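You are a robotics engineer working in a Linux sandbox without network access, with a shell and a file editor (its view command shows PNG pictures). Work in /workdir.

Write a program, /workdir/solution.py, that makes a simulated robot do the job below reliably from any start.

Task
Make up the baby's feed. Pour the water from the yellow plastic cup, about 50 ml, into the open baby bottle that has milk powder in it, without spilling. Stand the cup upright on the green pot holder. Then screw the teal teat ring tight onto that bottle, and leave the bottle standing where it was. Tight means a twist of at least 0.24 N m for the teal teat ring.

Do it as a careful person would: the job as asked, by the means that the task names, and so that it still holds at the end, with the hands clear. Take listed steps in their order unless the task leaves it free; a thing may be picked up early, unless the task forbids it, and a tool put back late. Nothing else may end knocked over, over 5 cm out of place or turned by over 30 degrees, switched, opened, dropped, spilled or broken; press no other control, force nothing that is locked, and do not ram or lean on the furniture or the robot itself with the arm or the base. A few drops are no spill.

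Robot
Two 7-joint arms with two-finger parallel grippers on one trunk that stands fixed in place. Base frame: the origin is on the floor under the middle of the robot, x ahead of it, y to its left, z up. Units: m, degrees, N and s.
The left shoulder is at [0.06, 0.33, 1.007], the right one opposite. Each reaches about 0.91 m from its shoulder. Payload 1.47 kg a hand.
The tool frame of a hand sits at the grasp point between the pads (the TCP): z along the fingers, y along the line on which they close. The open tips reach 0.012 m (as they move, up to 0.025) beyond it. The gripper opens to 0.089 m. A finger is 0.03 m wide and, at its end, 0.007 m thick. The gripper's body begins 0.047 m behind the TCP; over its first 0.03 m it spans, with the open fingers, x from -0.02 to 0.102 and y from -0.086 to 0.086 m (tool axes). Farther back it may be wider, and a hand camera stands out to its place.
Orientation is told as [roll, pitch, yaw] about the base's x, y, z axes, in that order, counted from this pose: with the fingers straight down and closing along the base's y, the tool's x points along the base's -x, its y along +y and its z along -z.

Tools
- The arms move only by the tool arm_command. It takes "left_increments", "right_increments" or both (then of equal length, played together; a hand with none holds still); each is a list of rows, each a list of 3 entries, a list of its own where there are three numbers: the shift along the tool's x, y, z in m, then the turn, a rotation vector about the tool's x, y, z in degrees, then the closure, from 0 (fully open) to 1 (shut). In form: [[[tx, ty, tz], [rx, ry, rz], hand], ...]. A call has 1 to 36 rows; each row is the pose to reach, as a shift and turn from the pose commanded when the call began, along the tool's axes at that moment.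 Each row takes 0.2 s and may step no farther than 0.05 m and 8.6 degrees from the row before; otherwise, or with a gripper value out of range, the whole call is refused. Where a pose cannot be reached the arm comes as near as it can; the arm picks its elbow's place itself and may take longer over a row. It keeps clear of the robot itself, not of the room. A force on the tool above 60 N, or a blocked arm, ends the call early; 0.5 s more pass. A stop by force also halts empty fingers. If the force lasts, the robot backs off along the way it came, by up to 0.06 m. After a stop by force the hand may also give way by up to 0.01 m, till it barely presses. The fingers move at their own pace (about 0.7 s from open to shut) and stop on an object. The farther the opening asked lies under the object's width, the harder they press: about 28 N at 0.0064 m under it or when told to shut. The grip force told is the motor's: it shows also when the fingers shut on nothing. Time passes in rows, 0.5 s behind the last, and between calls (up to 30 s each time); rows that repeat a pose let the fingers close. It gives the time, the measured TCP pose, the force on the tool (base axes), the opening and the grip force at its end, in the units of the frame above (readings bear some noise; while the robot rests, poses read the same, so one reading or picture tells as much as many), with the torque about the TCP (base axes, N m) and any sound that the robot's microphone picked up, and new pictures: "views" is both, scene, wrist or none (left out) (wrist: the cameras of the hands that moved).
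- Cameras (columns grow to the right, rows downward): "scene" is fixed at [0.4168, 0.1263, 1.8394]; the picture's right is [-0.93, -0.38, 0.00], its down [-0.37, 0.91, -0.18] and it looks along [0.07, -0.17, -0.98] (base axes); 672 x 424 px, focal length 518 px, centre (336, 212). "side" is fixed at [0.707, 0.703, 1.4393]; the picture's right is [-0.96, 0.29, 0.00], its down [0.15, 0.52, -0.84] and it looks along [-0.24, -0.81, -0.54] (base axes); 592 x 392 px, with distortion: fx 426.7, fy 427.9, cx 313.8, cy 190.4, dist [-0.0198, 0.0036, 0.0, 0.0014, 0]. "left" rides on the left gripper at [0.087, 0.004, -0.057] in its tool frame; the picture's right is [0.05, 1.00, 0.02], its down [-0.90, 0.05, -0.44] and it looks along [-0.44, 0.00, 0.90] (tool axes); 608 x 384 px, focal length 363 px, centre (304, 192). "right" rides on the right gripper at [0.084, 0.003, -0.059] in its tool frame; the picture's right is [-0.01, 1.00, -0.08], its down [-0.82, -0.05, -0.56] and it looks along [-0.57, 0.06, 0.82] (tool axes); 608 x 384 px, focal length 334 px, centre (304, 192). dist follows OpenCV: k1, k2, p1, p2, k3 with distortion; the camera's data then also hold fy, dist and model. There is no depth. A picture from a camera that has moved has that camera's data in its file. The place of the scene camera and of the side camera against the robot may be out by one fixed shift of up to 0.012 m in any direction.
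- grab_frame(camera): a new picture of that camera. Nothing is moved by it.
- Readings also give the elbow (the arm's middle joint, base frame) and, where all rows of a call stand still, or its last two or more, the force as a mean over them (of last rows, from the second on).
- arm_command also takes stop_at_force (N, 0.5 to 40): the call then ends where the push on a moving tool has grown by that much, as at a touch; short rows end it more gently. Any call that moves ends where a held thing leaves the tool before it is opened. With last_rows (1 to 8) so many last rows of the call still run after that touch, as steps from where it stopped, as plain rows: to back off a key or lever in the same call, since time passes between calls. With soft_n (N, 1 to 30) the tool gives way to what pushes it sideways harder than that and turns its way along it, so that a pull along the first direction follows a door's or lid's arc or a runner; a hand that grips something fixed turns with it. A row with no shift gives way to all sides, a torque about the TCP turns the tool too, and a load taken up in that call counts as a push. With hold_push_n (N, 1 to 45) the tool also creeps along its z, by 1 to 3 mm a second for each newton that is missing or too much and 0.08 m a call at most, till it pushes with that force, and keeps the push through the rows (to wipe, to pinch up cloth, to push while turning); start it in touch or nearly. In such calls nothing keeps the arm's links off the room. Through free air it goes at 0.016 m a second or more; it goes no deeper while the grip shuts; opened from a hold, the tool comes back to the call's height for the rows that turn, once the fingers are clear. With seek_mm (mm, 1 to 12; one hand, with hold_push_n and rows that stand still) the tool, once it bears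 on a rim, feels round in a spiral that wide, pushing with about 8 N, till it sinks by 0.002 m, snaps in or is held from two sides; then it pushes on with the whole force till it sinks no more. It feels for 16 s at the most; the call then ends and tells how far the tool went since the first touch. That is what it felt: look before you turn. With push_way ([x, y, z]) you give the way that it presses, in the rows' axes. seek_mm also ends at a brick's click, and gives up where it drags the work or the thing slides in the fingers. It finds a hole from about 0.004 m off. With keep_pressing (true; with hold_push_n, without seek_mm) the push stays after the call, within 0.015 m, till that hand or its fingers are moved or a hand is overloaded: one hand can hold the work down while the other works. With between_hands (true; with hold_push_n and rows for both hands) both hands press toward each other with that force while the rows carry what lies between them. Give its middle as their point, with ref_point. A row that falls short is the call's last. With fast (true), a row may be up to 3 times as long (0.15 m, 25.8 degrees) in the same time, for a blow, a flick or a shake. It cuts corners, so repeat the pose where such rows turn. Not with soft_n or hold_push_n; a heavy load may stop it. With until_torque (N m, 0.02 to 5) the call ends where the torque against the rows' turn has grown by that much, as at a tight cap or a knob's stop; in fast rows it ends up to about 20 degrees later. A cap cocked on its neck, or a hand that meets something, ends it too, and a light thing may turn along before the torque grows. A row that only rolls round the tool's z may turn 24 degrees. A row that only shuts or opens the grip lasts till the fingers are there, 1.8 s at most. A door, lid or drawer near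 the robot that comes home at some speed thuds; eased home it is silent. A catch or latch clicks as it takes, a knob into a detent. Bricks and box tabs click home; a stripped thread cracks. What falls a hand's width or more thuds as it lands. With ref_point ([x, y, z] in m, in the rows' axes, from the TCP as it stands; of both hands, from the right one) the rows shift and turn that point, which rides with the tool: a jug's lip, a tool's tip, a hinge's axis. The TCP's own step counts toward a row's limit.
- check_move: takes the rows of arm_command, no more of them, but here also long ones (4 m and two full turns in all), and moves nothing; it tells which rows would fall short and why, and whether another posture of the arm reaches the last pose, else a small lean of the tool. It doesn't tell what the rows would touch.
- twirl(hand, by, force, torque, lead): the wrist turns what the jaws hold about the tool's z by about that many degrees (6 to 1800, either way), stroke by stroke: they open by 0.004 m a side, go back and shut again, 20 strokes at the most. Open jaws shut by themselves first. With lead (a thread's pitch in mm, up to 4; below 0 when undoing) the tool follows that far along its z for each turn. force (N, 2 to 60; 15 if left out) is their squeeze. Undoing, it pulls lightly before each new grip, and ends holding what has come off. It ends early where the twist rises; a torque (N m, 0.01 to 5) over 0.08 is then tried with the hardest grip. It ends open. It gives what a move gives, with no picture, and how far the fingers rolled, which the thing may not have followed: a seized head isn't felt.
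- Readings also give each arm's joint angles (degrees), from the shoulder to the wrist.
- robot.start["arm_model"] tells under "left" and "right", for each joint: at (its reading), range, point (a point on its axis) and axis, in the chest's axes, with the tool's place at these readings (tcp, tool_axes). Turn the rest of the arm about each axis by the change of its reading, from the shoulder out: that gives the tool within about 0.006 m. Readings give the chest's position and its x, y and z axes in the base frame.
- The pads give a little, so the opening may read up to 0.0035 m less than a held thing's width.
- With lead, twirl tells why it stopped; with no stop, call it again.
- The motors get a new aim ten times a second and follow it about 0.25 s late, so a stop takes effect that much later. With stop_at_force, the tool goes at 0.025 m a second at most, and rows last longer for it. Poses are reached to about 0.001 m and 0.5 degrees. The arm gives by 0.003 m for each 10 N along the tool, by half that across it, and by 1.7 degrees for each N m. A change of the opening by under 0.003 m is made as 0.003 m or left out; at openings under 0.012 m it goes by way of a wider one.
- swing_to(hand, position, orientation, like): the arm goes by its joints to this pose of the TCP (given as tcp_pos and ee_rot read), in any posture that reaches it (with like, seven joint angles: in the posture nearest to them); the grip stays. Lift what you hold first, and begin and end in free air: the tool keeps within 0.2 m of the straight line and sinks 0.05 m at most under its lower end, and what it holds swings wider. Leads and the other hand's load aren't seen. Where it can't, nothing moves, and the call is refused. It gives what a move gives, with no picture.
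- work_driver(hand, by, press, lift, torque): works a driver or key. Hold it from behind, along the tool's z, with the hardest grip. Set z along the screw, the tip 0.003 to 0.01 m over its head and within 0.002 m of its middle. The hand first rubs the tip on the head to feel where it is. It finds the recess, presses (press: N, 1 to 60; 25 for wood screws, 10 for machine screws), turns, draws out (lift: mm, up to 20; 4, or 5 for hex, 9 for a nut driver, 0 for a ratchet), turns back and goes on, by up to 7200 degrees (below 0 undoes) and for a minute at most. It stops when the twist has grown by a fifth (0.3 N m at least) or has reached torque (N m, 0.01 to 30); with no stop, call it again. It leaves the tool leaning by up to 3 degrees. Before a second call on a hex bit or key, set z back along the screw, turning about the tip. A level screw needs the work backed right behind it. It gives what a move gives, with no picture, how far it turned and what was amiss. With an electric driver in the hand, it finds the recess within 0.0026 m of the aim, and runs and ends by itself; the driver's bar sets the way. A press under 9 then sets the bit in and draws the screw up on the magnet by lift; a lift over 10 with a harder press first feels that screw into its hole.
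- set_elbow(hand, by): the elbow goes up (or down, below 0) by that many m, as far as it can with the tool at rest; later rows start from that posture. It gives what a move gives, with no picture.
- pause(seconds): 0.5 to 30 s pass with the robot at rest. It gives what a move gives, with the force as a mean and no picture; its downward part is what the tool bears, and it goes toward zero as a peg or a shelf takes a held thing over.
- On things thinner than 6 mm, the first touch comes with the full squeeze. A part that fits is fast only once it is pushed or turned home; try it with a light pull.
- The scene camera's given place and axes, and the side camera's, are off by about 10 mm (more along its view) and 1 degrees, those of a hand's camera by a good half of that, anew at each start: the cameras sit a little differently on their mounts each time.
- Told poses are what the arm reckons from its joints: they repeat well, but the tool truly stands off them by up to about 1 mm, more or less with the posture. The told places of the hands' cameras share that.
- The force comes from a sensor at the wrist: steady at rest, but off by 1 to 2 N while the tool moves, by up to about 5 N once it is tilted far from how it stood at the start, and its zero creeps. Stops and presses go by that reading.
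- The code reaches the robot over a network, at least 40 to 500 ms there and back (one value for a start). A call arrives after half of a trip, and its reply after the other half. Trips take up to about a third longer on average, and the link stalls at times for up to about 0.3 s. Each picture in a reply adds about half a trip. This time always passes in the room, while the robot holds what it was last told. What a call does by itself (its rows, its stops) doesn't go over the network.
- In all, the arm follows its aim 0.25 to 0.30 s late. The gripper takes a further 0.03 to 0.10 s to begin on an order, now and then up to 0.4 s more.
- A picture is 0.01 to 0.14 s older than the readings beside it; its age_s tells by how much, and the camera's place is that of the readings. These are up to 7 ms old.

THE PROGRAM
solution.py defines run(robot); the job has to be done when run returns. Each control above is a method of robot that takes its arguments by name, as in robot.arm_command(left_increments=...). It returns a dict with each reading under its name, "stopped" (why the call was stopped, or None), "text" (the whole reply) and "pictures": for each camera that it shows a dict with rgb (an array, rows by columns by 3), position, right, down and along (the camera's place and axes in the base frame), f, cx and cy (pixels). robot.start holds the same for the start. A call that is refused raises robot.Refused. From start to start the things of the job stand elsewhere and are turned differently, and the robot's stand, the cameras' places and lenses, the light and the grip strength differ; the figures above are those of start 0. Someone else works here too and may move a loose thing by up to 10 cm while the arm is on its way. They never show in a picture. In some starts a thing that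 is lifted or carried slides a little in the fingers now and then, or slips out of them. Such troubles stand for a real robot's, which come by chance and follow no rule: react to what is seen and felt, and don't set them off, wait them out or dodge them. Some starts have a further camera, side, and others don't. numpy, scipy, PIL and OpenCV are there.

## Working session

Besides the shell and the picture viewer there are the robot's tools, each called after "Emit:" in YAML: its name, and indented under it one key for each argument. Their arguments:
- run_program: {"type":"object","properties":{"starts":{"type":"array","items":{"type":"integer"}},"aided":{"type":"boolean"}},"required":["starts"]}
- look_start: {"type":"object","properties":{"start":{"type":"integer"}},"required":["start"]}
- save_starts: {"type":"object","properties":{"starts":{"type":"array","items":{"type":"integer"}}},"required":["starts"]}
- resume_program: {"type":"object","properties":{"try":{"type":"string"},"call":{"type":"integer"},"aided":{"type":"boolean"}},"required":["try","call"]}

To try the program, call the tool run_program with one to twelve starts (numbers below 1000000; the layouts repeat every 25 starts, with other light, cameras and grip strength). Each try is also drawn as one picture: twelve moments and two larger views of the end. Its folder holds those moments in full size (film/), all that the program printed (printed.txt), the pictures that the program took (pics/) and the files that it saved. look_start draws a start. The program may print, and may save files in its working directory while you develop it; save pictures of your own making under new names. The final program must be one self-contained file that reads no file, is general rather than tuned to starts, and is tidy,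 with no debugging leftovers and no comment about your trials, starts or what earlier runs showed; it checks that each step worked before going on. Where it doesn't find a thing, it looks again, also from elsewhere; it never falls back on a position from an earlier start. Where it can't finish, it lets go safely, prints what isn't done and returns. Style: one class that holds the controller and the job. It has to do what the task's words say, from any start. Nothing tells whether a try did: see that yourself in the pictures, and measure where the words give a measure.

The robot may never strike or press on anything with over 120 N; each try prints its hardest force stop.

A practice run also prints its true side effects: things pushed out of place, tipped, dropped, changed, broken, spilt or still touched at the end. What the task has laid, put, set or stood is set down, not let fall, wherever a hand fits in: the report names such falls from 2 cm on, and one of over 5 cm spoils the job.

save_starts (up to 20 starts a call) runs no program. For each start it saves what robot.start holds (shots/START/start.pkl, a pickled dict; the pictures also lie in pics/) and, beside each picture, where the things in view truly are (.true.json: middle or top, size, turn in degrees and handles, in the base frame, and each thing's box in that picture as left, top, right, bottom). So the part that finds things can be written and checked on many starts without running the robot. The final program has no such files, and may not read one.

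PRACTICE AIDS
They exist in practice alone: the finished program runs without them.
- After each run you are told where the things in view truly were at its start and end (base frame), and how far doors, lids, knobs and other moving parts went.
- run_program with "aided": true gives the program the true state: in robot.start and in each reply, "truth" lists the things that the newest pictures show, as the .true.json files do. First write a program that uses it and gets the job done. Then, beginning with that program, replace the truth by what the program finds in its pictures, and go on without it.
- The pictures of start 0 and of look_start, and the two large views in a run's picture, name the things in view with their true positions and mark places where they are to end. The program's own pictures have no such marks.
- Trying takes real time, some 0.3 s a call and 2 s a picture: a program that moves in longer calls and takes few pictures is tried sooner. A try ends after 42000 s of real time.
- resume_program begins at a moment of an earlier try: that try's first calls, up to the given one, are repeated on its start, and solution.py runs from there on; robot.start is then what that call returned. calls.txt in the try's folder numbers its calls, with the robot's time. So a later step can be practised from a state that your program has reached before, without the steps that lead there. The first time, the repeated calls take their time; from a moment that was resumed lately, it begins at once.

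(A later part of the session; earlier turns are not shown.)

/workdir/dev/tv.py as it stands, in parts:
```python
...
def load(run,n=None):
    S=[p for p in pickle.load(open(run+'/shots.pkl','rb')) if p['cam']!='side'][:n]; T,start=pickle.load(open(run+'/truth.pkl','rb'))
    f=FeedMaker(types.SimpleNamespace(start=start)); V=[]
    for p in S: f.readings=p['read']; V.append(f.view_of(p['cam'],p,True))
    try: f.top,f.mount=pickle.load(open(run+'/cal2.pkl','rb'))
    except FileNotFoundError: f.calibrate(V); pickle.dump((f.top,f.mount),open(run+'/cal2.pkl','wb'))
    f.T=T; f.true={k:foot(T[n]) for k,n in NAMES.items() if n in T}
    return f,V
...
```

```bash
cd /workdir && cat dev/src/b_plan.py
```

```text
    # ---------------------------------------------------------------- clearance

    @staticmethod
    def gripper_spheres(opening):
        """Rows of (x, y, z, radius) in the tool frame; the first FINGER_SPHERES are the fingers."""
        half = opening / 2
        paired = [(x, half + 0.005, z, 0.007) for x in (-0.009, 0.009) for z in (0.012, -0.006)]
        paired += [(0, half + 0.009, -0.03, 0.017), (0, 0.6 * half + 0.04, -0.066, 0.021), (0, 0.028, -0.069, 0.023),
                   (0, 0.022, -0.1, 0.032), (0, 0.012, -0.14, 0.04), (0, 0.048, -0.165, 0.015)]
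        single = [(0, 0, -0.069, 0.023), (-0.038, 0, -0.092, 0.018), (-0.038, 0, -0.108, 0.018),
                  (0.092, 0, -0.078, 0.02), (0.062, 0, -0.104, 0.014),
                  (0, 0, -0.19, 0.044), (0, 0, -0.23, 0.044), (0, 0, -0.27, 0.046)]
        return np.array([(x, side * y, z, radius) for x, y, z, radius in paired for side in (1, -1)] + single)

    def body(self, hand, postures, opening, load=None):
        """Centres (for each posture) and radii of spheres that cover a gripper, its load and its arm."""
        tcp, tool, points, axes = self.forward(hand, postures)
        riding = self.gripper_spheres(opening)
        if load:
            (low, _), (high, height) = OUTLINE[load.name]
            skin = self.circles([(low, 0), (high, height / 2), (high, height)], load.foot, upright(load.dip), 8)
            riding = np.vstack([riding, np.pad(np.vstack([skin, load.foot]), ((0, 0), (0, 1)), constant_values=0.003)])
        shoulder, upper, elbow, wrist = (points[:, joint] for joint in (0, 2, 3, 4))
        forearm = axes[:, 4] * np.sign(np.sum(axes[:, 4] * (wrist - elbow), 1, keepdims=True))
        crank = -INWARD[hand] * axes[:, 5]
        links = [(wrist - back * forearm + aside * crank, radius) for back, aside, radius in FOREARM_SPHERES]
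        links += [((wrist + tcp - 0.235 * tool[:, :, 2]) / 2, 0.046),
                  (elbow, 0.1), ((shoulder + upper) / 2, 0.085), (shoulder, 0.1)]
        centres = np.concatenate([tcp[:, None] + riding[:, :3] @ tool.transpose(0, 2, 1),
                                  np.stack([centre for centre, _ in links], 1)], 1)
        return centres, np.r_[riding[:, 3], [radius + self.berth for _, radius in links]]

    @staticmethod
    def outside_cylinder(points, foot, radius, height, axis=UP):
        """Distance of points from a cylinder; an upright one reaches down to the floor."""
        rise = (points - foot) @ axis
        out = np.linalg.norm(points - foot - rise[..., None] * axis, axis=-1) - radius
        over = rise - height if axis is UP else np.maximum(rise - height, -rise)
        return np.where((out > 0) & (over > 0), np.hypot(out, over), np.maximum(out, over))

    def cylinder_of(self, name):
        radius, height = OUTLINE[name][1]
        if name == "bottle" and self.tight:
            height = RING_SEATED + OUTLINE["ring"][1][1]
        return self.place[name], radius, height, self.lying.get(name, UP)

    def room(self, points, ignore=()):
        """Distance of points from everything that stands on the counter."""
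        index = (points - [MAP_X[0], MAP_Y[0], self.top + 0.005]) / [CELL, CELL, 0.01]
        index = np.moveaxis(index[..., [2, 0, 1]], -1, 0)
        gap = ndimage.map_coordinates(self.distances, index, order=1, mode="nearest")
        for name in (OUTLINE.keys() & self.place.keys()) - set(ignore):
            gap = np.minimum(gap, self.outside_cylinder(points, *self.cylinder_of(name)))
        return gap

    def clearance(self, hand, postures, opening, ignore=(), load=None, partner=None):
        """Least gap between an arm and its surroundings; the counter, which is known best, counts threefold."""
        centres, radii = self.body(hand, postures, opening, load)
        centres, radii = centres[:, :-2], radii[:-2]
        gap = self.room(centres, (*ignore, load.name) if load else ignore)
        gap = np.minimum(gap, distance(centres, MAST) - 0.04)
        for side in HANDS:
            gap = np.minimum(gap, self.outside_cylinder(centres, self.shoulder(side), 0.11, 0.07))
        other = OTHER[hand]
        others, sizes = partner or self.body(other, self.posture(other), self.width(other), self.held.get(other))
        between = cdist(centres.reshape(-1, 3), others[0, FINGER_SPHERES:]) - sizes[FINGER_SPHERES:]
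        gap = np.minimum(gap, between.min(1).reshape(gap.shape))
        heights = centres[..., 2] - radii - self.top
        heights[:, :FINGER_SPHERES] += 0.006
        return np.minimum(gap - radii, 3 * heights).min(1)

    # ---------------------------------------------------------------- planning

    def trace(self, hand, postures, paths, opening, **surroundings):
        """Follow a batch of paths in thought. Gives the last postures, and costs: infinite where one can't be run."""
        paths = np.asarray(paths)
        postures = np.array(np.broadcast_to(postures, (len(paths), 7)))
        low, high = self.arms[hand]["range"].copy()
        low[1], low[3], high[3] = np.radians([-MOST_LEAN_BACK, *ELBOW_RANGE])
        steps = [paths[:, 0]]
        for leg in range(1, paths.shape[1]):
            change = paths[:, leg] - paths[:, leg - 1]
            length, turn = np.linalg.norm(change[:, :3], axis=1).max(), np.abs(change[:, 3:]).max()
            count = int(np.ceil(max(length / 0.03, turn / 12)))
            steps += [paths[:, leg - 1] + change * step / count for step in range(1, count + 1)]
        costs = np.zeros(len(paths))
        for poses in steps:
            alive = np.flatnonzero(np.isfinite(costs))
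            if not alive.size:
                break
            reached, missing = self.inverse(hand, postures[alive], poses[alive], 3)
            stride = np.degrees(np.abs(reached - postures[alive]).max(1))
            margin = np.degrees(np.minimum(reached - low, high - reached).min(1))
            gap = self.clearance(hand, reached, opening, **surroundings)
            cost = (np.maximum([2 - gap / 0.015, 1.2 - margin / 20, stride / 20 - 1], 0) ** 2).sum(0)
            cost[(missing > 0.002) | (gap < 0.004) | (margin < 3) | (stride > 45)] = np.inf
            postures[alive], costs[alive] = reached, np.maximum(costs[alive], cost)
        return postures, costs

    def trace_carry(self, hand, posture, paths, load, partner=None):
        """As trace, with a load that counts once the first, upright leg is over."""
        paths, opening = np.array(paths), GRIP_WIDTH[load.name]
        touching = [load.name, "bottle"] if load.name == "ring" and self.capped else [load.name]
        postures, lifting = self.trace(hand, posture, paths[:, :2], opening, ignore=touching, partner=partner)
        postures, costs = self.trace(hand, postures, paths[:, 1:], opening, load=load, partner=partner)
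        return postures, costs + lifting / 4

    def ranked(self, costs, **columns):
        """The ways that can be run, best first. A little chance keeps a second attempt from repeating the first."""
        costs = costs + self.random.uniform(0, 0.05, len(costs))
        return [SimpleNamespace(cost=costs[index], **{name: column[index] for name, column in columns.items()})
                for index in np.argsort(costs) if np.isfinite(costs[index])]

    @staticmethod
    def best(ways, sequel, tries):
        """Of the first ways, the one that is cheapest together with the best of its sequel(way), as a list."""
        chosen = []
        for way in ways[:tries]:
            if chosen and chosen[0].cost < way.cost + 1:
                break
            rest = sequel(way)
            if rest and (not chosen or way.cost + rest[0].cost < chosen[0].cost):
                way.cost += rest[0].cost
                chosen = [way]
        return chosen

    def retreat(self, hand, pose):
        """The path from a grasp back along the fingers and then up into free air."""
        back = shifted(pose, -STAND_OFF * axes_of(pose)[:, 2])
        bearing, reach = self.polar(hand, back)
        pull_in = max(0, reach - np.interp(pose[5], (30, 90, 125), (0.8, 0.56, 0.44)))
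        return np.array([pose, back, shifted(back, max(0, self.top + HOVER - back[2]) * UP - pull_in * along(bearing))])

    def carry_path(self, hand, start, end, load, height):
        """Up till the load's foot is at a height over the counter, round the shoulder, and to over the end."""
        first, last = (shifted(pose, (self.top + height - foot_of(pose, load)[2]) * UP) for pose in (start, end))
        bearings, reaches = self.polar(hand, [first, last])
        middle = (first + last) / 2
        middle[:2] = (self.shoulder(hand) + reaches.mean() * along(bearings.mean()))[:2]
        return np.array([start, first, middle, last])

    def headings(self, hand, foot, dip):
        return self.polar(hand, foot)[0] + (np.arange(-165, 166, 15) if dip > 60 else np.arange(-105, 106, 15))

    def grasp_poses(self, hand, name, grips):
        """Poses in which a standing thing can be gripped, each with the load that it then is."""
        foot = self.place[name]
        for dip, height, short in grips:
            for heading in self.headings(hand, foot, dip):
                pose = np.r_[foot + height * UP - short * along(heading), heading, 0, dip]
                yield pose, load_of(name, foot, pose, dip)

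    def lying_poses(self, hand, name):
        """Poses across a lying cup or bottle, which then sits in the fingers as if it had been taken standing."""
        foot, axis = self.place[name], self.lying[name]
        bearing, (tilt, azimuth) = self.polar(hand, foot)[0], angles_of(axis)
        heading = bearing + wrap(azimuth - bearing)
        for (dip, height, short), roll in itertools.product(LYING_GRIPS[name], (0, 15, -15)):
            outward = axes_of([0, 0, 0, heading, roll, 0])[:, 0]
            pose = np.r_[foot + height * axis + short * outward, heading, roll, dip + tilt]
            yield pose, load_of(name, foot, pose, dip)

    def righting_poses(self, hand):
        """Poses across a lying ring, each with the load at a dip that tips the ring far enough to settle upright.

        The last resort is a grip that keeps its dip, and just lays the ring down where there is more room.
        """
        axis, radius = self.lying["ring"], OUTLINE["ring"][0][0]
        band = self.place["ring"] + RING_BAND * axis
        bearing, (tilt, azimuth) = self.polar(hand, band)[0], angles_of(axis)
        for turn, dip, farthest in RIGHTING_GRIPS:
            last = np.clip(farthest, dip - tilt, dip + tilt)
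            lean = np.radians(tilt - abs(last - dip))
            pose = np.r_[band, bearing + wrap(azimuth + turn - bearing), 0, dip]
            foot = BAND_IN_HAND - upright(last) * (radius * np.sin(lean) + RING_BAND * abs(np.cos(lean)))
            yield shifted(pose, -axes_of(pose) @ BAND_IN_HAND), SimpleNamespace(name="ring", foot=foot, dip=last)

    def ways_to_grasp(self, hand, name, grips, partner=None):
        paths, seeds, loads = [], [], []
        lying, poses = name in self.lying, self.grasp_poses(hand, name, grips)
        if lying:
            poses = self.righting_poses(hand) if name == "ring" else self.lying_poses(hand, name)
        for pose, load in poses:
            bearing = self.polar(hand, pose[:3] - 0.25 * axes_of(pose)[:, 2])[0]
            for wrist in [(0, 90, INWARD[hand] * (bearing - pose[3]))] if lying or pose[5] > 60 else WRIST_SEEDS:
                paths.append(self.retreat(hand, pose))
                seeds.append(np.radians([INWARD[hand] * bearing, 20, 0, 90, *wrist]))
                loads.append(load)
        paths = np.array(paths)
        postures, _ = self.inverse(hand, np.array(seeds), paths[:, 0], 25)
        distinct = np.unique(np.c_[paths[:, 0], np.round(postures[:, 4] / 1.5)], axis=0, return_index=True)[1]
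        paths, postures, loads = paths[distinct], postures[distinct], [loads[index] for index in distinct]
        entries, costs = self.trace(hand, postures, paths, APPROACH_OPENING[name], ignore=[name], partner=partner)
        costs += entries ** 2 @ TWIST_COST + np.abs(paths[:, 0, 5] - grips[0][0]) / 100
        costs += lying * np.interp(np.abs(paths[:, 0, 5] - [load.dip for load in loads]), *TIPPING_COST)
        costs[np.degrees(np.abs(entries[:, 2])) > MOST_ARM_TWIST] = np.inf
        return self.ranked(costs, hand=[hand] * len(paths), path=paths[:, ::-1], entry=entries, posture=postures,
                           load=loads)

    def ways_to_stand(self, hand, pose, posture, load, foot):
        """Ways to carry a load to a place and leave it there; the bottle if possible turned as it was at first."""
        unturned = pose[3] - self.bottle_turn
        options = list(itertools.product([unturned, *self.headings(hand, foot, load.dip)], CARRY_HEIGHTS))
        ends = [standing_pose(load, foot, heading) for heading, _ in options]
        paths = [self.carry_path(hand, pose, end, load, height) for end, (_, height) in zip(ends, options)]
        postures, costs = self.trace_carry(hand, posture, paths, load)
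        leaving = [np.vstack([path[-1], self.retreat(hand, end)]) for path, end in zip(paths, ends)]
        postures, parting = self.trace(hand, postures, leaving, APPROACH_OPENING[load.name], ignore=[load.name])
        headings, heights = np.transpose(options)
        costs += parting + postures ** 2 @ TWIST_COST / 2 + 5 * heights + np.abs(headings - pose[3]) / 400
        if load.name == "bottle" and pose[5] < 90:
            costs += np.minimum(3, ((headings - unturned) / 15) ** 2) * (4 if self.tight else 1)
        return self.ranked(costs, path=paths)

    def pouring_pose(self, load, heading, side, height, tilt):
        """The cup starts upright beside the bottle, at a height, and its lip sinks over the mouth as it tilts."""
        radius, tall = OUTLINE["cup"][1]
        lip = load.foot + tall * upright(load.dip) + [0, side * radius, 0]
        over = np.interp(tilt, (0, 40, FLOW_TILT, 66, 80),
                         (height + tall - LIP_HEIGHT, 0.035, LIP_OVER + 0.008, LIP_OVER + 0.003, LIP_OVER))
        back = np.interp(tilt, (0, 40, FLOW_TILT), (0.06, 0.02, LIP_BACK))
        pose = np.r_[self.place["bottle"] + (LIP_HEIGHT + over) * UP + back * along(heading + side * 90),
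                     heading, side * tilt, load.dip]
        return shifted(pose, -axes_of(pose) @ lip)

    def ways_to_pour(self, hand, pose, posture, load):
        options = list(itertools.product(self.headings(hand, self.place["bottle"], load.dip), (1, -1), CARRY_HEIGHTS))
        tilting = [[self.pouring_pose(load, *option, tilt) for tilt in (0, 20, 40, FLOW_TILT, 80, FULL_TILT)]
                   for option in options]
        paths = [self.carry_path(hand, pose, poses[0], load, option[2]) for poses, option in zip(tilting, options)]
        postures, costs = self.trace_carry(hand, posture, paths, load)
        costs += self.trace(hand, postures, tilting, GRIP_WIDTH["cup"], load=load, ignore=["bottle"])[1]
        costs += [4 * height + abs(heading - pose[3]) / 400 for heading, _, height in options]
        return self.ranked(costs, path=paths, posture=postures, option=options)

    def ways_to_cap(self, hand, pose, posture, load, holder_heading, partner=None):
        """Ways to bring the ring over the held bottle, with room to turn and the camera away from the holder."""
        foot = self.place["bottle"]
        bearing = self.polar(hand, foot)[0]
        paths, strokes, costs = [], [], []
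        gates = [np.zeros(3)] + [0.1 * along(holder_heading + turn) for turn in range(-90, 91, 45)]
        for offset, gate, height in itertools.product((-10, 0, 10), gates, (0.015, 0.045, RING_HOVER, 0.2)):
            end = standing_pose(load, foot + RING_HOME * UP, bearing + wrap(holder_heading - bearing) + offset)
            over = shifted(end, (RING_HOVER - RING_HOME) * UP)
            path = self.carry_path(hand, pose, shifted(end, gate), load, height)
            paths.append(np.vstack([path, shifted(path[-1], max(0, RING_HOVER - height) * UP), over]))
            strokes.append([over] + [end + [0, 0, 0, turn, 0, 0] for turn in (0, STROKE / 2, -STROKE / 2)])
            costs.append(10 * height + 3 * np.linalg.norm(gate) + distance(pose, path[-1]))
        postures, carrying = self.trace_carry(hand, posture, paths, load, partner)
        _, turning = self.trace(hand, postures, strokes, RING_LOOSE, ignore=["ring", "bottle"], partner=partner)
        return self.ranked(costs + carrying + turning / 2, path=paths)

    def ways_to_drag_mat(self, press):
        """The way from fingertips over the pot holder to where they would be at its former place, and off it."""
        end = np.r_[self.mat_home[0], press.path[-1, 3:] + [self.mat_turn_back(), 0, 0]]
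        path = np.vstack([press.path[-1], self.retreat(press.hand, shifted(end, -axes_of(end) @ press.load.foot))])
        _, costs = self.trace(press.hand, press.posture, [path], APPROACH_OPENING["mat"], ignore=["cup"])
        return self.ranked(costs, path=[path])

    def plan_pouring(self):
        """The best grasp of the cup from which it can be poured and then stood on the pot holder, or None."""
        def pour_and_stand(grasp):
            pours = self.ways_to_pour(grasp.hand, grasp.path[-1], grasp.posture, grasp.load)
            return self.best(pours, lambda pour: self.ways_to_stand(
                grasp.hand, pour.path[-1], pour.posture, grasp.load, self.place["mat"]), 3)

        return self.best_grasp("cup", [self.place["bottle"], self.place["mat"]], pour_and_stand, 8)

    def plan_shift(self, name, foot):
        return self.best_grasp(name, [foot], lambda grasp: self.ways_to_stand(
            grasp.hand, grasp.path[-1], grasp.posture, grasp.load, foot), 20)

    def best_grasp(self, name, goals, sequel, tries):
        hands = [hand for hand in HANDS if self.polar(hand, [self.place[name], *goals])[1].max() < REACH]
        ways = [way for hand in hands for way in self.best(self.ways_to_grasp(hand, name, GRIPS[name]), sequel, tries)]
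        return min(ways, key=lambda way: way.cost, default=None)

    def ways_to_fetch_ring(self, hand, holder_heading, partner=None):
        return self.best(self.ways_to_grasp(hand, "ring", GRIPS["ring"][:1], partner), lambda grasp: self.ways_to_cap(
            hand, grasp.path[-1], grasp.posture, grasp.load, holder_heading, partner), 3)

    def plan_capping(self):
        """The best grasp to steady the bottle while the other hand fetches the ring and screws it on, or None."""
        def fetch_ring(hold):
            holder = self.body(hold.hand, hold.posture, GRIP_WIDTH["bottle"])
            return self.ways_to_fetch_ring(OTHER[hold.hand], hold.path[-1, 3], holder)

        things = [self.place["bottle"], self.place["ring"]]
        hands = [hand for hand in HANDS if self.polar(OTHER[hand], things)[1].max() < REACH_FROM_ABOVE]
        ways = [way for hand in hands
                for way in self.best(self.ways_to_grasp(hand, "bottle", STEADYING_GRIPS), fetch_ring, 4)]
        return min(ways, key=lambda way: way.cost, default=None)

    def free_spots(self, name):
        """Places on the bare counter with room for a thing, first those that are roomy, near it and handy."""
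        spots = self.grid(CELL, self.top)[::4, ::4][self.from_edge[::4, ::4] > 0.06]
        room = self.room(spots, [name])
        near, far = np.sort([self.polar(hand, spots)[1] for hand in HANDS], 0)
        costs = (distance(spots, self.place[name]) - 4 * np.minimum(room, 0.11)
                 + 3 * np.maximum([near - 0.6, far - 0.72, 0.55 - far], 0).sum(0))
        costs[room < 0.055] = np.inf
        while np.isfinite(costs.min()):
            spot = spots[costs.argmin()]
            yield spot
            costs[distance(spots, spot) < 0.06] = np.inf

    def cost_if(self, plan, **places):
        """What a plan would cost if things stood at these places."""
        actual, self.place = self.place, {**self.place, **places}
        way = plan()
        self.place = actual
        return way.cost if way else np.inf

    def handier_spot(self, name, cost_at, cost_now):
        """A spot to which it pays to shift a thing, by cost_at(spot), or None."""
        chosen, lowest = None, cost_now - SHIFT_COST
        for spot in itertools.islice(self.free_spots(name), 8):
            if lowest < EASY_COST:
                break
            cost = cost_at(spot)
            if cost < lowest:
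                cost += self.cost_if(lambda: self.plan_shift(name, spot)) / 2
            if cost < lowest:
                chosen, lowest = spot, cost - 1
        return chosen
```

```bash
cd /workdir && ls runs | grep -E "^(054|049)" ; for d in runs/054*; do echo $d; grep -E "before|^to|away|back|Trouble" $d/printed.txt | cut -c1-220; done; cat dev/recorder.py; cat dev/ed.py; cat dev/show.py
```

```text
049_start7000
049_start7001
049_start7002
049_start7003
049_start7004
049_start7005
049_start7006
049_start7007
049_start7008
054_start6010
054_start6013
054_start6018
054_start6024
054_start7004
054_start7006
runs/054_start6010
before [805. 277.] -53 [([0.806, 0.277, 0.911], 114.0, 1), ([0.805, 0.275, 0.856], -54.0, 0)]
to [861. 244.] -28
away [833. 244.] -45 [([0.837, 0.243, 0.911], 125.0, 1), ([0.836, 0.243, 0.856], -45.0, 0)]
back [827. 249.] -52 [([0.829, 0.248, 0.911], 118.0, 1), ([0.829, 0.248, 0.856], -52.0, 0)]
Trouble: the pot holder is not back at its place with the cup on it
back [813. 259.] -60 [([0.815, 0.257, 0.911], 110.0, 1), ([0.816, 0.257, 0.856], -60.0, 0)]
runs/054_start6013
before [432. 230.] -15 [([0.432, 0.23, 0.914], -6.0, 1), ([0.429, 0.235, 0.86], -105.0, 0)]
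to [489. 262.] -40
away [462. 257.] -23 [([0.469, 0.26, 0.914], -17.0, 1), ([0.461, 0.263, 0.86], -113.0, 0)]
back [462. 255.] -24 [([0.467, 0.258, 0.914], -18.0, 1), ([0.46, 0.26, 0.86], -114.0, 0)]
Trouble: the pot holder is not back at its place with the cup on it
back [456. 248.] -23 [([0.462, 0.252, 0.914], -18.0, 1), ([0.454, 0.254, 0.86], -114.0, 0)]
Trouble: the pot holder is not back at its place with the cup on it
back [456. 249.] -25 [([0.462, 0.252, 0.914], -18.0, 1), ([0.455, 0.254, 0.86], -114.0, 0)]
Trouble: the pot holder is not back at its place with the cup on it
back [456. 247.] -25 [([0.462, 0.251, 0.914], -19.0, 1), ([0.454, 0.253, 0.86], -115.0, 0)]
runs/054_start6018
before [ 606. -124.] -18 [([0.607, -0.123, 0.902], 71.0, 1), ([0.608, -0.127, 0.847], -109.0, 0)]
to [ 606. -189.] 7
away [ 608. -128.] -18 [([0.605, -0.166, 0.902], 93.0, 1), ([0.608, -0.131, 0.847], -108.0, 0)]
Trouble: the pot holder is not back at its place with the cup on it
back [ 609. -129.] -18 [([0.605, -0.166, 0.902], 93.0, 1), ([0.608, -0.131, 0.847], -108.0, 0)]
runs/054_start6024
before [357. 531.] -54 [([0.357, 0.53, 0.914], -62.0, 1), ([0.353, 0.531, 0.86], 127.0, 0)]
to [357. 596.] -79
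away [349. 575.] -66 [([0.349, 0.576, 0.914], -79.0, 1), ([0.349, 0.586, 0.86], 114.0, 0)]
back [349. 573.] -65 [([0.349, 0.574, 0.914], -78.0, 1), ([0.349, 0.584, 0.86], 115.0, 0)]
Trouble: the pot holder is not back at its place with the cup on it
back [348. 570.] -64 [([0.349, 0.571, 0.914], -77.0, 1), ([0.349, 0.58, 0.86], 116.0, 0)]
Trouble: the pot holder is not back at its place with the cup on it
back [349. 570.] -63 [([0.349, 0.57, 0.914], -77.0, 1), ([0.349, 0.579, 0.86], 116.0, 0)]
Trouble: the pot holder is not back at its place with the cup on it
back [356. 533.] -54 [([0.358, 0.535, 0.914], -67.0, 1), ([0.356, 0.536, 0.86], 126.0, 0)]
runs/054_start7004
before [816. 158.] -83 [([0.818, 0.158, 0.905], 68.0, 1), ([0.821, 0.161, 0.85], 98.0, 0)]
to [848. 101.] -58
away [815. 157.] -81 [([-0.467, 1.28, 0.028], 137.0, 85), ([0.823, 0.156, 0.85], 100.0, 0)]
Trouble: the pot holder is not back at its place with the cup on it
Trouble: the cup is not where it was expected
Trouble: the cup is not where it was expected
Trouble: the cup is not where it was expected
Trouble: there is no clear way to get at the cup
Trouble: there is no clear way to get at the cup
runs/054_start7006
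before [275. 537.] -73 [([0.275, 0.538, 0.913], -94.0, 1), ([0.276, 0.536, 0.858], 18.0, 0)]
to [307. 593.] -98
away [296. 571.] -77 [([0.292, 0.575, 0.913], -100.0, 1), ([0.294, 0.571, 0.858], 12.0, 0)]
Trouble: the pot holder is not back at its place with the cup on it
back [297. 570.] -79 [([0.291, 0.574, 0.913], -100.0, 1), ([0.293, 0.57, 0.858], 11.0, 0)]
Trouble: the pot holder is not back at its place with the cup on it
back [295. 570.] -80 [([0.29, 0.573, 0.913], -101.0, 1), ([0.292, 0.569, 0.858], 11.0, 0)]
Trouble: the pot holder is not back at its place with the cup on it
back [295. 567.] -80 [([0.29, 0.572, 0.913], -102.0, 1), ([0.292, 0.568, 0.858], 10.0, 0)]
Trouble: the pot holder is not back at its place with the cup on it
back [293. 565.] -82 [([0.288, 0.569, 0.913], -104.0, 1), ([0.291, 0.565, 0.858], 8.0, 0)]
Trouble: the pot holder is not back at its place with the cup on it
back [292. 564.] -83 [([0.288, 0.568, 0.913], -104.0, 1), ([0.29, 0.564, 0.858], 8.0, 0)]
Trouble: the pot holder is not back at its place with the cup on it
Not done: screwing the ring tight, putting the pot holder back


import pickle, traceback, time, functools
np.set_printoptions(precision=1, suppress=True, linewidth=250)
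NAMES={'cup':'plastic cup','bottle':'baby bottle','ring':'teal teat ring','jar':'milk powder jar','mat':'pot holder'}
class Spy:
    def __init__(s,robot): s.robot=robot; s.start=robot.start; s.Refused=robot.Refused; s.T={}; s.shots=[]; s.last=robot.start; s.out=open('log.txt','w'); s.raw=open('raw.txt','w')
    def log(s,*a): print('%.0f'%s.last['time_s'],*a,file=s.out,flush=True); print('#',*a,file=s.raw)
    def __getattr__(s,n):
        def call(**k):
            try: r=getattr(s.robot,n)(**k)
            except s.Refused as e: s.log('REFUSED',n,e,k.get('hand'),np.array(k.get('like',[])),s.last.get(str(k.get('hand'))+'_joint angles')); raise
            s.n=getattr(s,'count',0)+1; s.count=s.n
            for t in r.get('truth') or []: s.T[t['name']]=t
            if n=='grab_frame':
                p=dict(r['pictures'][k['camera']]); p.update(cam=k['camera'],truth=r.get('truth'),read={a:b for a,b in s.last.items() if a not in('pictures','truth','text','arm_model')},tag=[x.name for x in traceback.extract_stack() if x.name not in('call','look','w','run','work','<listcomp>','<module>')][-3:]); s.shots.append(p)
            else:
                s.last=r; h=k.get('hand') or next((a.split('_')[0] for a in k if a.endswith('increments')),s.h); s.h=h
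                print(s.n,r['time_s'],n[:5],h[0],*[r[h+x] for x in('_tcp_pos','_ee_rot','_force','_ft_torque','_grip_width','_grasp_force')],np.array(r[h+'_joint angles']).astype(int),r['stopped'] or '',file=s.raw,flush=True)
                extra={a:b for a,b in r.items() if not a.startswith(('left','right','chest','text','truth','pictures','time_s','stopped'))}
                if extra: s.log('EXTRA',extra)
                if n=='swing_to' and np.abs(np.array(k['like'])-r[h+'_joint angles']).max()>15: s.log('SWING OFF',h,np.array(k['like']),r[h+'_joint angles'])
            return r
        return call
    count=0; h='left'
def run(robot):
    global ATTEMPTS
    spy=Spy(robot); f=FeedMaker(spy); f.quality=0; t0=time.time()
    def err(n,p): return None if p is None or NAMES[n] not in spy.T else (p[:2]-spy.T[NAMES[n]]['centre'][:2])*1e3
    def hook(name,after=None,before=None):
        g=getattr(f,name)
        def w(*a,**k):
            if before: spy.log(name,'call',spy.count,'pic',len(spy.shots),*before(*a))
            r=g(*a,**k)
            if after and not (name=='find' and r is not None): spy.log(' ',name,*after(r,*a))
            return r
        setattr(f,name,w)
    def mapped(r,*a):
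        if f.surveys==1:
            pickle.dump((f.top,f.mount),open('cal.pkl','wb')); pickle.dump((f.place,f.distances.astype(np.float16),f.from_edge),open('map.pkl','wb')); pickle.dump((spy.T,{k:v for k,v in robot.start.items() if k!='pictures'}),open('truth.pkl','wb'))
        return ['top %.4f'%f.top,spy.T and spy.T['milk powder jar']['foot_top_z'][0],*[x for n,p in f.place.items() for x in(n,(p[:2]*1e3).astype(int),err(n,p))]]
    def loaded(r,h,*a):
        L=f.held[h]; P=f.measured(h); t=spy.T.get(NAMES[L.name]); ax=axes_of(P)@upright(L.dip)
        return [L.name,L.foot*1e3,'dip%.1f q%.1f w%.1f'%(L.dip,f.quality,f.width(h)*1e3)]+([] if not t else ['err',(foot_of(P,L)+ax*t['size'][2]/2-t['centre'])*1e3,'tilt %.1f/%s'%(np.degrees(np.arccos(ax[2])),t['tilt'])])
    hook('map_obstacles',mapped); hook('update_load',loaded)
    hook('refit',lambda r,v,n,near:[n,'pic',len(spy.shots)-1,None if r is None else (r-near)[:2]*1e3,'err',err(n,r),'q%.2f'%f.quality])
    hook('grasp',lambda r,w:['w%.1f'%(f.width(w.hand)*1e3)],lambda w:[w.load.name,w.hand,'%.1f'%w.cost,w.path[-1,3:],np.degrees(w.posture).astype(int)])
    hook('shift',None,lambda n,p,*a:[n,p*1e3]); hook('empty_cup',None,lambda h,o:[np.array(o)*[1,1,100]]); hook('seat',None,lambda *a:[])
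    hook('touch_down',lambda r,h,z,*a:['%.1f'%((f.aim[h][2]-z)*1e3)]); hook('screw',lambda r,*a:[f.readings[spy.h+'_ft_torque'],'%.0f'%f.ring_turn],lambda *a:[])
    hook('water_share',lambda r,h:['%.2f'%r]); hook('clear_hands',None,lambda:[]); hook('find',lambda r,v,n:[n,None] if r is None else [n])
    if 'experiment' in globals(): experiment(f,spy)
    try: f.run()
    except StopAsyncIteration: print('experiment over')
    finally:
        spy.log('end real %.0f'%(time.time()-t0)); pickle.dump(spy.shots,open('shots.pkl','wb'))
import re,glob
def sub(old,new,count=1):
    hits=[f for f in glob.glob('/workdir/dev/src/*.py') if old in open(f).read()]
    assert len(hits)==1,(len(hits),old); t=open(hits[0]).read(); assert count==0 or t.count(old)==count,(t.count(old),old)
    open(hits[0],'w').write(t.replace(old,new))
def method(name,new):
    "replace method name by the text new"
    for f in glob.glob('/workdir/dev/src/*.py'):
        t=open(f).read(); m=re.search(r'^(    @staticmethod\n)?    def %s\(.*?(?=^    (?:def |@|# --)|^\S|\Z)'%name,t,re.S|re.M)
        if m: open(f,'w').write(t[:m.start()]+(new.strip('\n')+'\n\n' if new else '')+t[m.end():]); return
    raise KeyError(name)
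import cv2,numpy as np,sys,glob
run,cols,w=sys.argv[1],int(sys.argv[2]),int(sys.argv[3]); d='runs/'+run.replace('_','_start')+'/pics/'; T=[]
for n in sys.argv[4:]:
    p=glob.glob(d+'%03d_*.png'%int(n))[0]; im=cv2.resize(cv2.imread(p),(w,w*384//608),interpolation=cv2.INTER_AREA); cv2.putText(im,p[len(d):-4],(5,20),0,.6,(255,0,255),2); T.append(im)
while len(T)%cols: T.append(T[0]*0)
cv2.imwrite('dev/m1.png',np.vstack([np.hstack(T[i:i+cols]) for i in range(0,len(T),cols)]))
```

```bash
cd /workdir && sed -n 385,410p dev/src/c_vision.py; grep -n "def map_obstacles" -A48 dev/src/c_vision.py; python - <<'E'
import json,glob,numpy as np
S=[]
for p in sorted(glob.glob('shots/*/pics/*scene*.true.json'))+sorted(glob.glob('shots/*/*scene*.true.json')):
    d=json.load(open(p)); d=d if isinstance(d,list) else d.get('things',d)
    for t in d:
        if t['name']=='pot holder': S.append(t['size'])
S=np.array(S); print(len(S),S.min(0),S.max(0))
E
cat dev/tv.py | head -60
```

```text
            near = feet[scores > scores.max() - 0.002].mean(0) if cell < 0.001 else feet[scores.argmax()]
        return near, scores.max()

    def likeliest_bottle(self, views, guesses, reach):
        """The open bottle's place near one of the guesses, or None. Few views have to show it the more clearly."""
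        fits = [self.fit_bottle(views, near, reach) for near in guesses]
        return max(fits + [(None, 0.28 + 0.18 / np.sqrt(len(views)))], key=lambda fit: fit[1])[0]

    def fit_mat(self, views):
        """The middle of the square pot holder's top, or None. Notes how it is turned."""
        grid = self.grid(CELL / 2, self.top + MAT_HEIGHT)
        green = opened(self.votes(views, [self.coloured(view, "mat") for view in views], grid) > 0.35, 5)
        outlines = cv2.findContours(green, cv2.RETR_EXTERNAL, cv2.CHAIN_APPROX_SIMPLE)[0]
        if not outlines:
            return None
        (column, row), sides, angle = cv2.minAreaRect(max(outlines, key=cv2.contourArea))
        if min(sides) * CELL / 2 <= 0.12 or max(sides) >= 1.15 * min(sides):
            return None
        self.mat_turn = -angle
        return grid[0, 0] + np.array([row, column, 0]) * CELL / 2

    def find_jar(self, views, free_below, free_above):
        """Note the powder jar, whose clear top the views look through: a cream patch that is neither flat nor tall."""
        for place in self.marks(views, "jar", self.top, 4):
            inside = distance(self.grid(CELL, 0), place) < OUTLINE["jar"][0][0]
            unknown = all(distance(place, other) > 0.06 for other in self.place.values())
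183:    def map_obstacles(self, views, middle):
184-        """Space is free where some view looks through it on the counter or on a flat thing; the rest is in the way."""
185-        heights, cells = np.arange(0, MAP_HEIGHT, 0.01) + 0.005, self.grid(CELL, self.top)[..., :2]
186-        free = np.zeros((len(heights),) + cells.shape[:2], np.uint8)
187-        for level in (MAT_HEIGHT, 0):
188-            grid = self.grid(CELL / 2, self.top + level)
189-            masks = self.surface_masks(views, grid, CELL / 2, level == 0)
190-            for view, mask in zip(views, masks):
191-                if level:
192-                    mask |= opened(self.flatten(view, self.coloured(view, "mat") * view["clear"], grid) > 0.5, 4)
193-                origin = self.camera_pose(view)[0]
194-                for index in np.flatnonzero(heights > level):
195-                    stretch = (origin[2] - self.top - level) / (origin[2] - self.top - heights[index])
196-                    at = ((origin[:2] + (cells - origin[:2]) * stretch - cells[0, 0]) * 2 / CELL).astype(np.float32)
197-                    free[index] |= cv2.remap(mask, at[..., 1], at[..., 0], cv2.INTER_NEAREST)
198-        labels, _ = ndimage.label(np.any(masks, 0)[::2, ::2] & (distance(cells, middle) < 0.55))
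199-        bare = cells[labels == 1 + np.argmax(np.bincount(labels.ravel())[1:])]
200-        normals = along(np.arange(-70, 70, 0.5))[:, :2]
201-        depths = normals @ bare.T
202-        edges = np.percentile(depths, 0.3, axis=1)
203-        front = np.argmax((depths < edges[:, None] + 0.02).sum(1))
204-        self.from_edge = cells @ normals[front] - edges[front]
205-
206-        self.find_jar(views, *free[np.searchsorted(heights, (0.03, 0.16))])
207-        for name in OUTLINE.keys() & self.place.keys():
208-            foot, radius, height, axis = self.cylinder_of(name)
209-            for rise in np.linspace(0, height, 4):
210-                free[:, distance(cells, foot + rise * axis) < radius + 0.022] = 1
211-        self.distances = np.ones((len(heights) + 12,) + cells.shape[:2], np.float32)
212-        support = (self.from_edge > 0.03).astype(np.uint8)
213-        for index in range(len(heights)):
214-            support = opened(support & (free[index] == 0) & (self.from_edge > 0), 1)
215-            aside = cv2.distanceTransform(1 - support, cv2.DIST_L2, cv2.DIST_MASK_PRECISE) * CELL
216-            for layer, gaps in enumerate(self.distances):
217-                np.minimum(gaps, np.hypot(aside, 0.01 * max(0, layer - index - 1)), out=gaps)
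218-            support = cv2.dilate(support, disc(1))
219-
220-    # ---------------------------------------------------------------- finding things
221-
222-    def votes(self, views, images, grid):
223-        """Mean of one image per view over the views that show each point of a grid."""
224-        clear = [self.flatten(view, view["clear"], grid) for view in views]
225-        total = sum(self.flatten(view, image, grid) * weight for view, image, weight in zip(views, images, clear))
226-        return total / (sum(clear) + 0.05 * len(views))
227-
228-    @staticmethod
229-    def summits(scores, grid, gap, least):
230-        """The points of a grid with the highest scores, no two within a gap of so many cells."""
231-        while scores.max() > least:
51 [0.168 0.186 0.011] [0.182 0.201 0.012]
import sys,pickle,glob,types,time; sys.path.insert(0,'dev')
from mont import mont
import numpy as np
np.set_printoptions(precision=1,suppress=True,linewidth=220)
exec(''.join(open(f).read() for f in sorted(glob.glob('dev/src/*.py'))))
MAT_HEIGHT=0.012
if not hasattr(FeedMaker,'body'): FeedMaker.body=lambda s,h,q,w:(s.forward(h,q)[2],np.full(7,.08))
NAMES={'cup':'plastic cup','bottle':'baby bottle','ring':'teal teat ring','jar':'milk powder jar','mat':'pot holder'}
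def foot(t): return np.array([*t['centre'][:2],t['foot_top_z'][0]])
def load(run,n=None):
    S=[p for p in pickle.load(open(run+'/shots.pkl','rb')) if p['cam']!='side'][:n]; T,start=pickle.load(open(run+'/truth.pkl','rb'))
    f=FeedMaker(types.SimpleNamespace(start=start)); V=[]
    for p in S: f.readings=p['read']; V.append(f.view_of(p['cam'],p,True))
    try: f.top,f.mount=pickle.load(open(run+'/cal2.pkl','rb'))
    except FileNotFoundError: f.calibrate(V); pickle.dump((f.top,f.mount),open(run+'/cal2.pkl','wb'))
    f.T=T; f.true={k:foot(T[n]) for k,n in NAMES.items() if n in T}
    return f,V
RUNS=[r[:-8] for _,r in sorted({int(r[14:-8])%25:r for r in sorted(glob.glob('runs/*/map.pkl'))}.items())]
def loadmap(run):
    T,start=pickle.load(open(run+'/truth.pkl','rb')); f=FeedMaker(types.SimpleNamespace(start=start))
    f.top,f.mount=pickle.load(open(run+'/cal.pkl','rb')); f.mount={k:np.r_[v,[0]*6][:12] for k,v in f.mount.items()}; f.place,f.distances,f.from_edge=pickle.load(open(run+'/map.pkl','rb')); f.distances=f.distances.astype(np.float32)
    f.readings=dict(start,**{h+'_joint angles':np.degrees(PARKED) for h in HANDS}); f.T=T
    return f
def why(f,hand,q,path,opening,**kw):
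    "first reason for which a single path fails"
    path=np.array(path)
    for leg in range(1,len(path)):
        for t in np.linspace(0,1,12)[1:]:
            pose=path[leg-1]+(path[leg]-path[leg-1])*t; r,e=f.inverse(hand,q,pose,4); d=np.degrees(r[0]); g=f.clearance(hand,r,opening,**kw)[0]
            lo,hi=np.degrees(f.arms[hand]['range']); lo[3],hi[3]=ELBOW_RANGE; m=np.minimum(d-lo,hi-d)
            if e[0]>.002 or g<.004 or m.min()<3:
                c,ra=f.body(hand,r,opening,kw.get('load')); ig=list(kw.get('ignore',()))+([kw['load'].name] if kw.get('load') else []); gg=(f.room(c,ig)-ra)[0,:-2]
                return None,'leg%d %.1f e%.0f gap%.0f(room %.0f sph%d) J%d=%d'%(leg,t,e[0]*1e3,g*1e3,gg.min()*1e3,gg.argmin(),m.argmin()+1,d[m.argmin()])
            q=r
    return q,'ok %s'%np.degrees(q[0]).astype(int).tolist()
def replay(run):
    run='runs/'+run.replace('_','_start'); f,V=load(run,19); f.S=pickle.load(open(run+'/shots.pkl','rb')); f.place=pickle.load(open(run+'/map.pkl','rb'))[0]
    def view(i):
        p=f.S[i]; f.readings=p['read']; f.T.update({t['name']:t for t in p['truth'] or []}); return dict(f.view_of(p['cam'],p,False),rgb=p['rgb'])
    f.view=view; f.V=V; return f
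def overlay(f,v,name,foot,axis):
    im=np.clip(v['rgb'],0,255).astype(np.uint8)[:,:,::-1].copy(); P=f.project(v,f.circles(PAINTED[name],foot,axis))
    for u in P: cv2.circle(im,tuple(np.clip(u,-999,999).round().astype(int)),1,(0,0,255),-1)
    for u in f.edge_pixels(v,name,foot,axis,.007):
        cv2.circle(im,tuple(u.round().astype(int)),1,(255,0,0),-1)
    cv2.drawContours(im,cv2.findContours(v['clear'].astype(np.uint8),1,1)[0],-1,(0,255,0)); return im
def drawmap(f,scale=3):
    H=(np.asarray(f.distances,np.float32)<1e-4).sum(0); im=cv2.applyColorMap(np.clip(H*11,0,255).astype(np.uint8),cv2.COLORMAP_TURBO); im[H==0]=255; im[f.from_edge<0]=200
    im=cv2.resize(im,None,fx=scale,fy=scale,interpolation=0)
    px=lambda p:(int((p[1]-MAP_Y[0])/CELL*scale),int((p[0]-MAP_X[0])/CELL*scale))
    for n,p in f.place.items(): cv2.circle(im,px(p),int((OUTLINE[n][1][0] if n in OUTLINE else .08)/CELL*scale),{'cup':(0,200,255),'bottle':(0,0,255),'ring':(200,200,0),'jar':(90,90,90),'mat':(0,150,0)}[n],2)
    for h in HANDS: cv2.circle(im,px(f.shoulder(h)),8,(0,0,0),-1)
    return im
def surveys(run):
    "indices at which the surveys of a recorded run begin"
    S=pickle.load(open(run+'/shots.pkl','rb')); cams=[p['cam'] for p in S]
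    return S,[i for i in range(len(S)-15) if cams[i]=='scene' and cams[i+1:i+7]==['left']*6]
def again(f,S,i):
    W=[]
    for p in S[i:i+19]:
```

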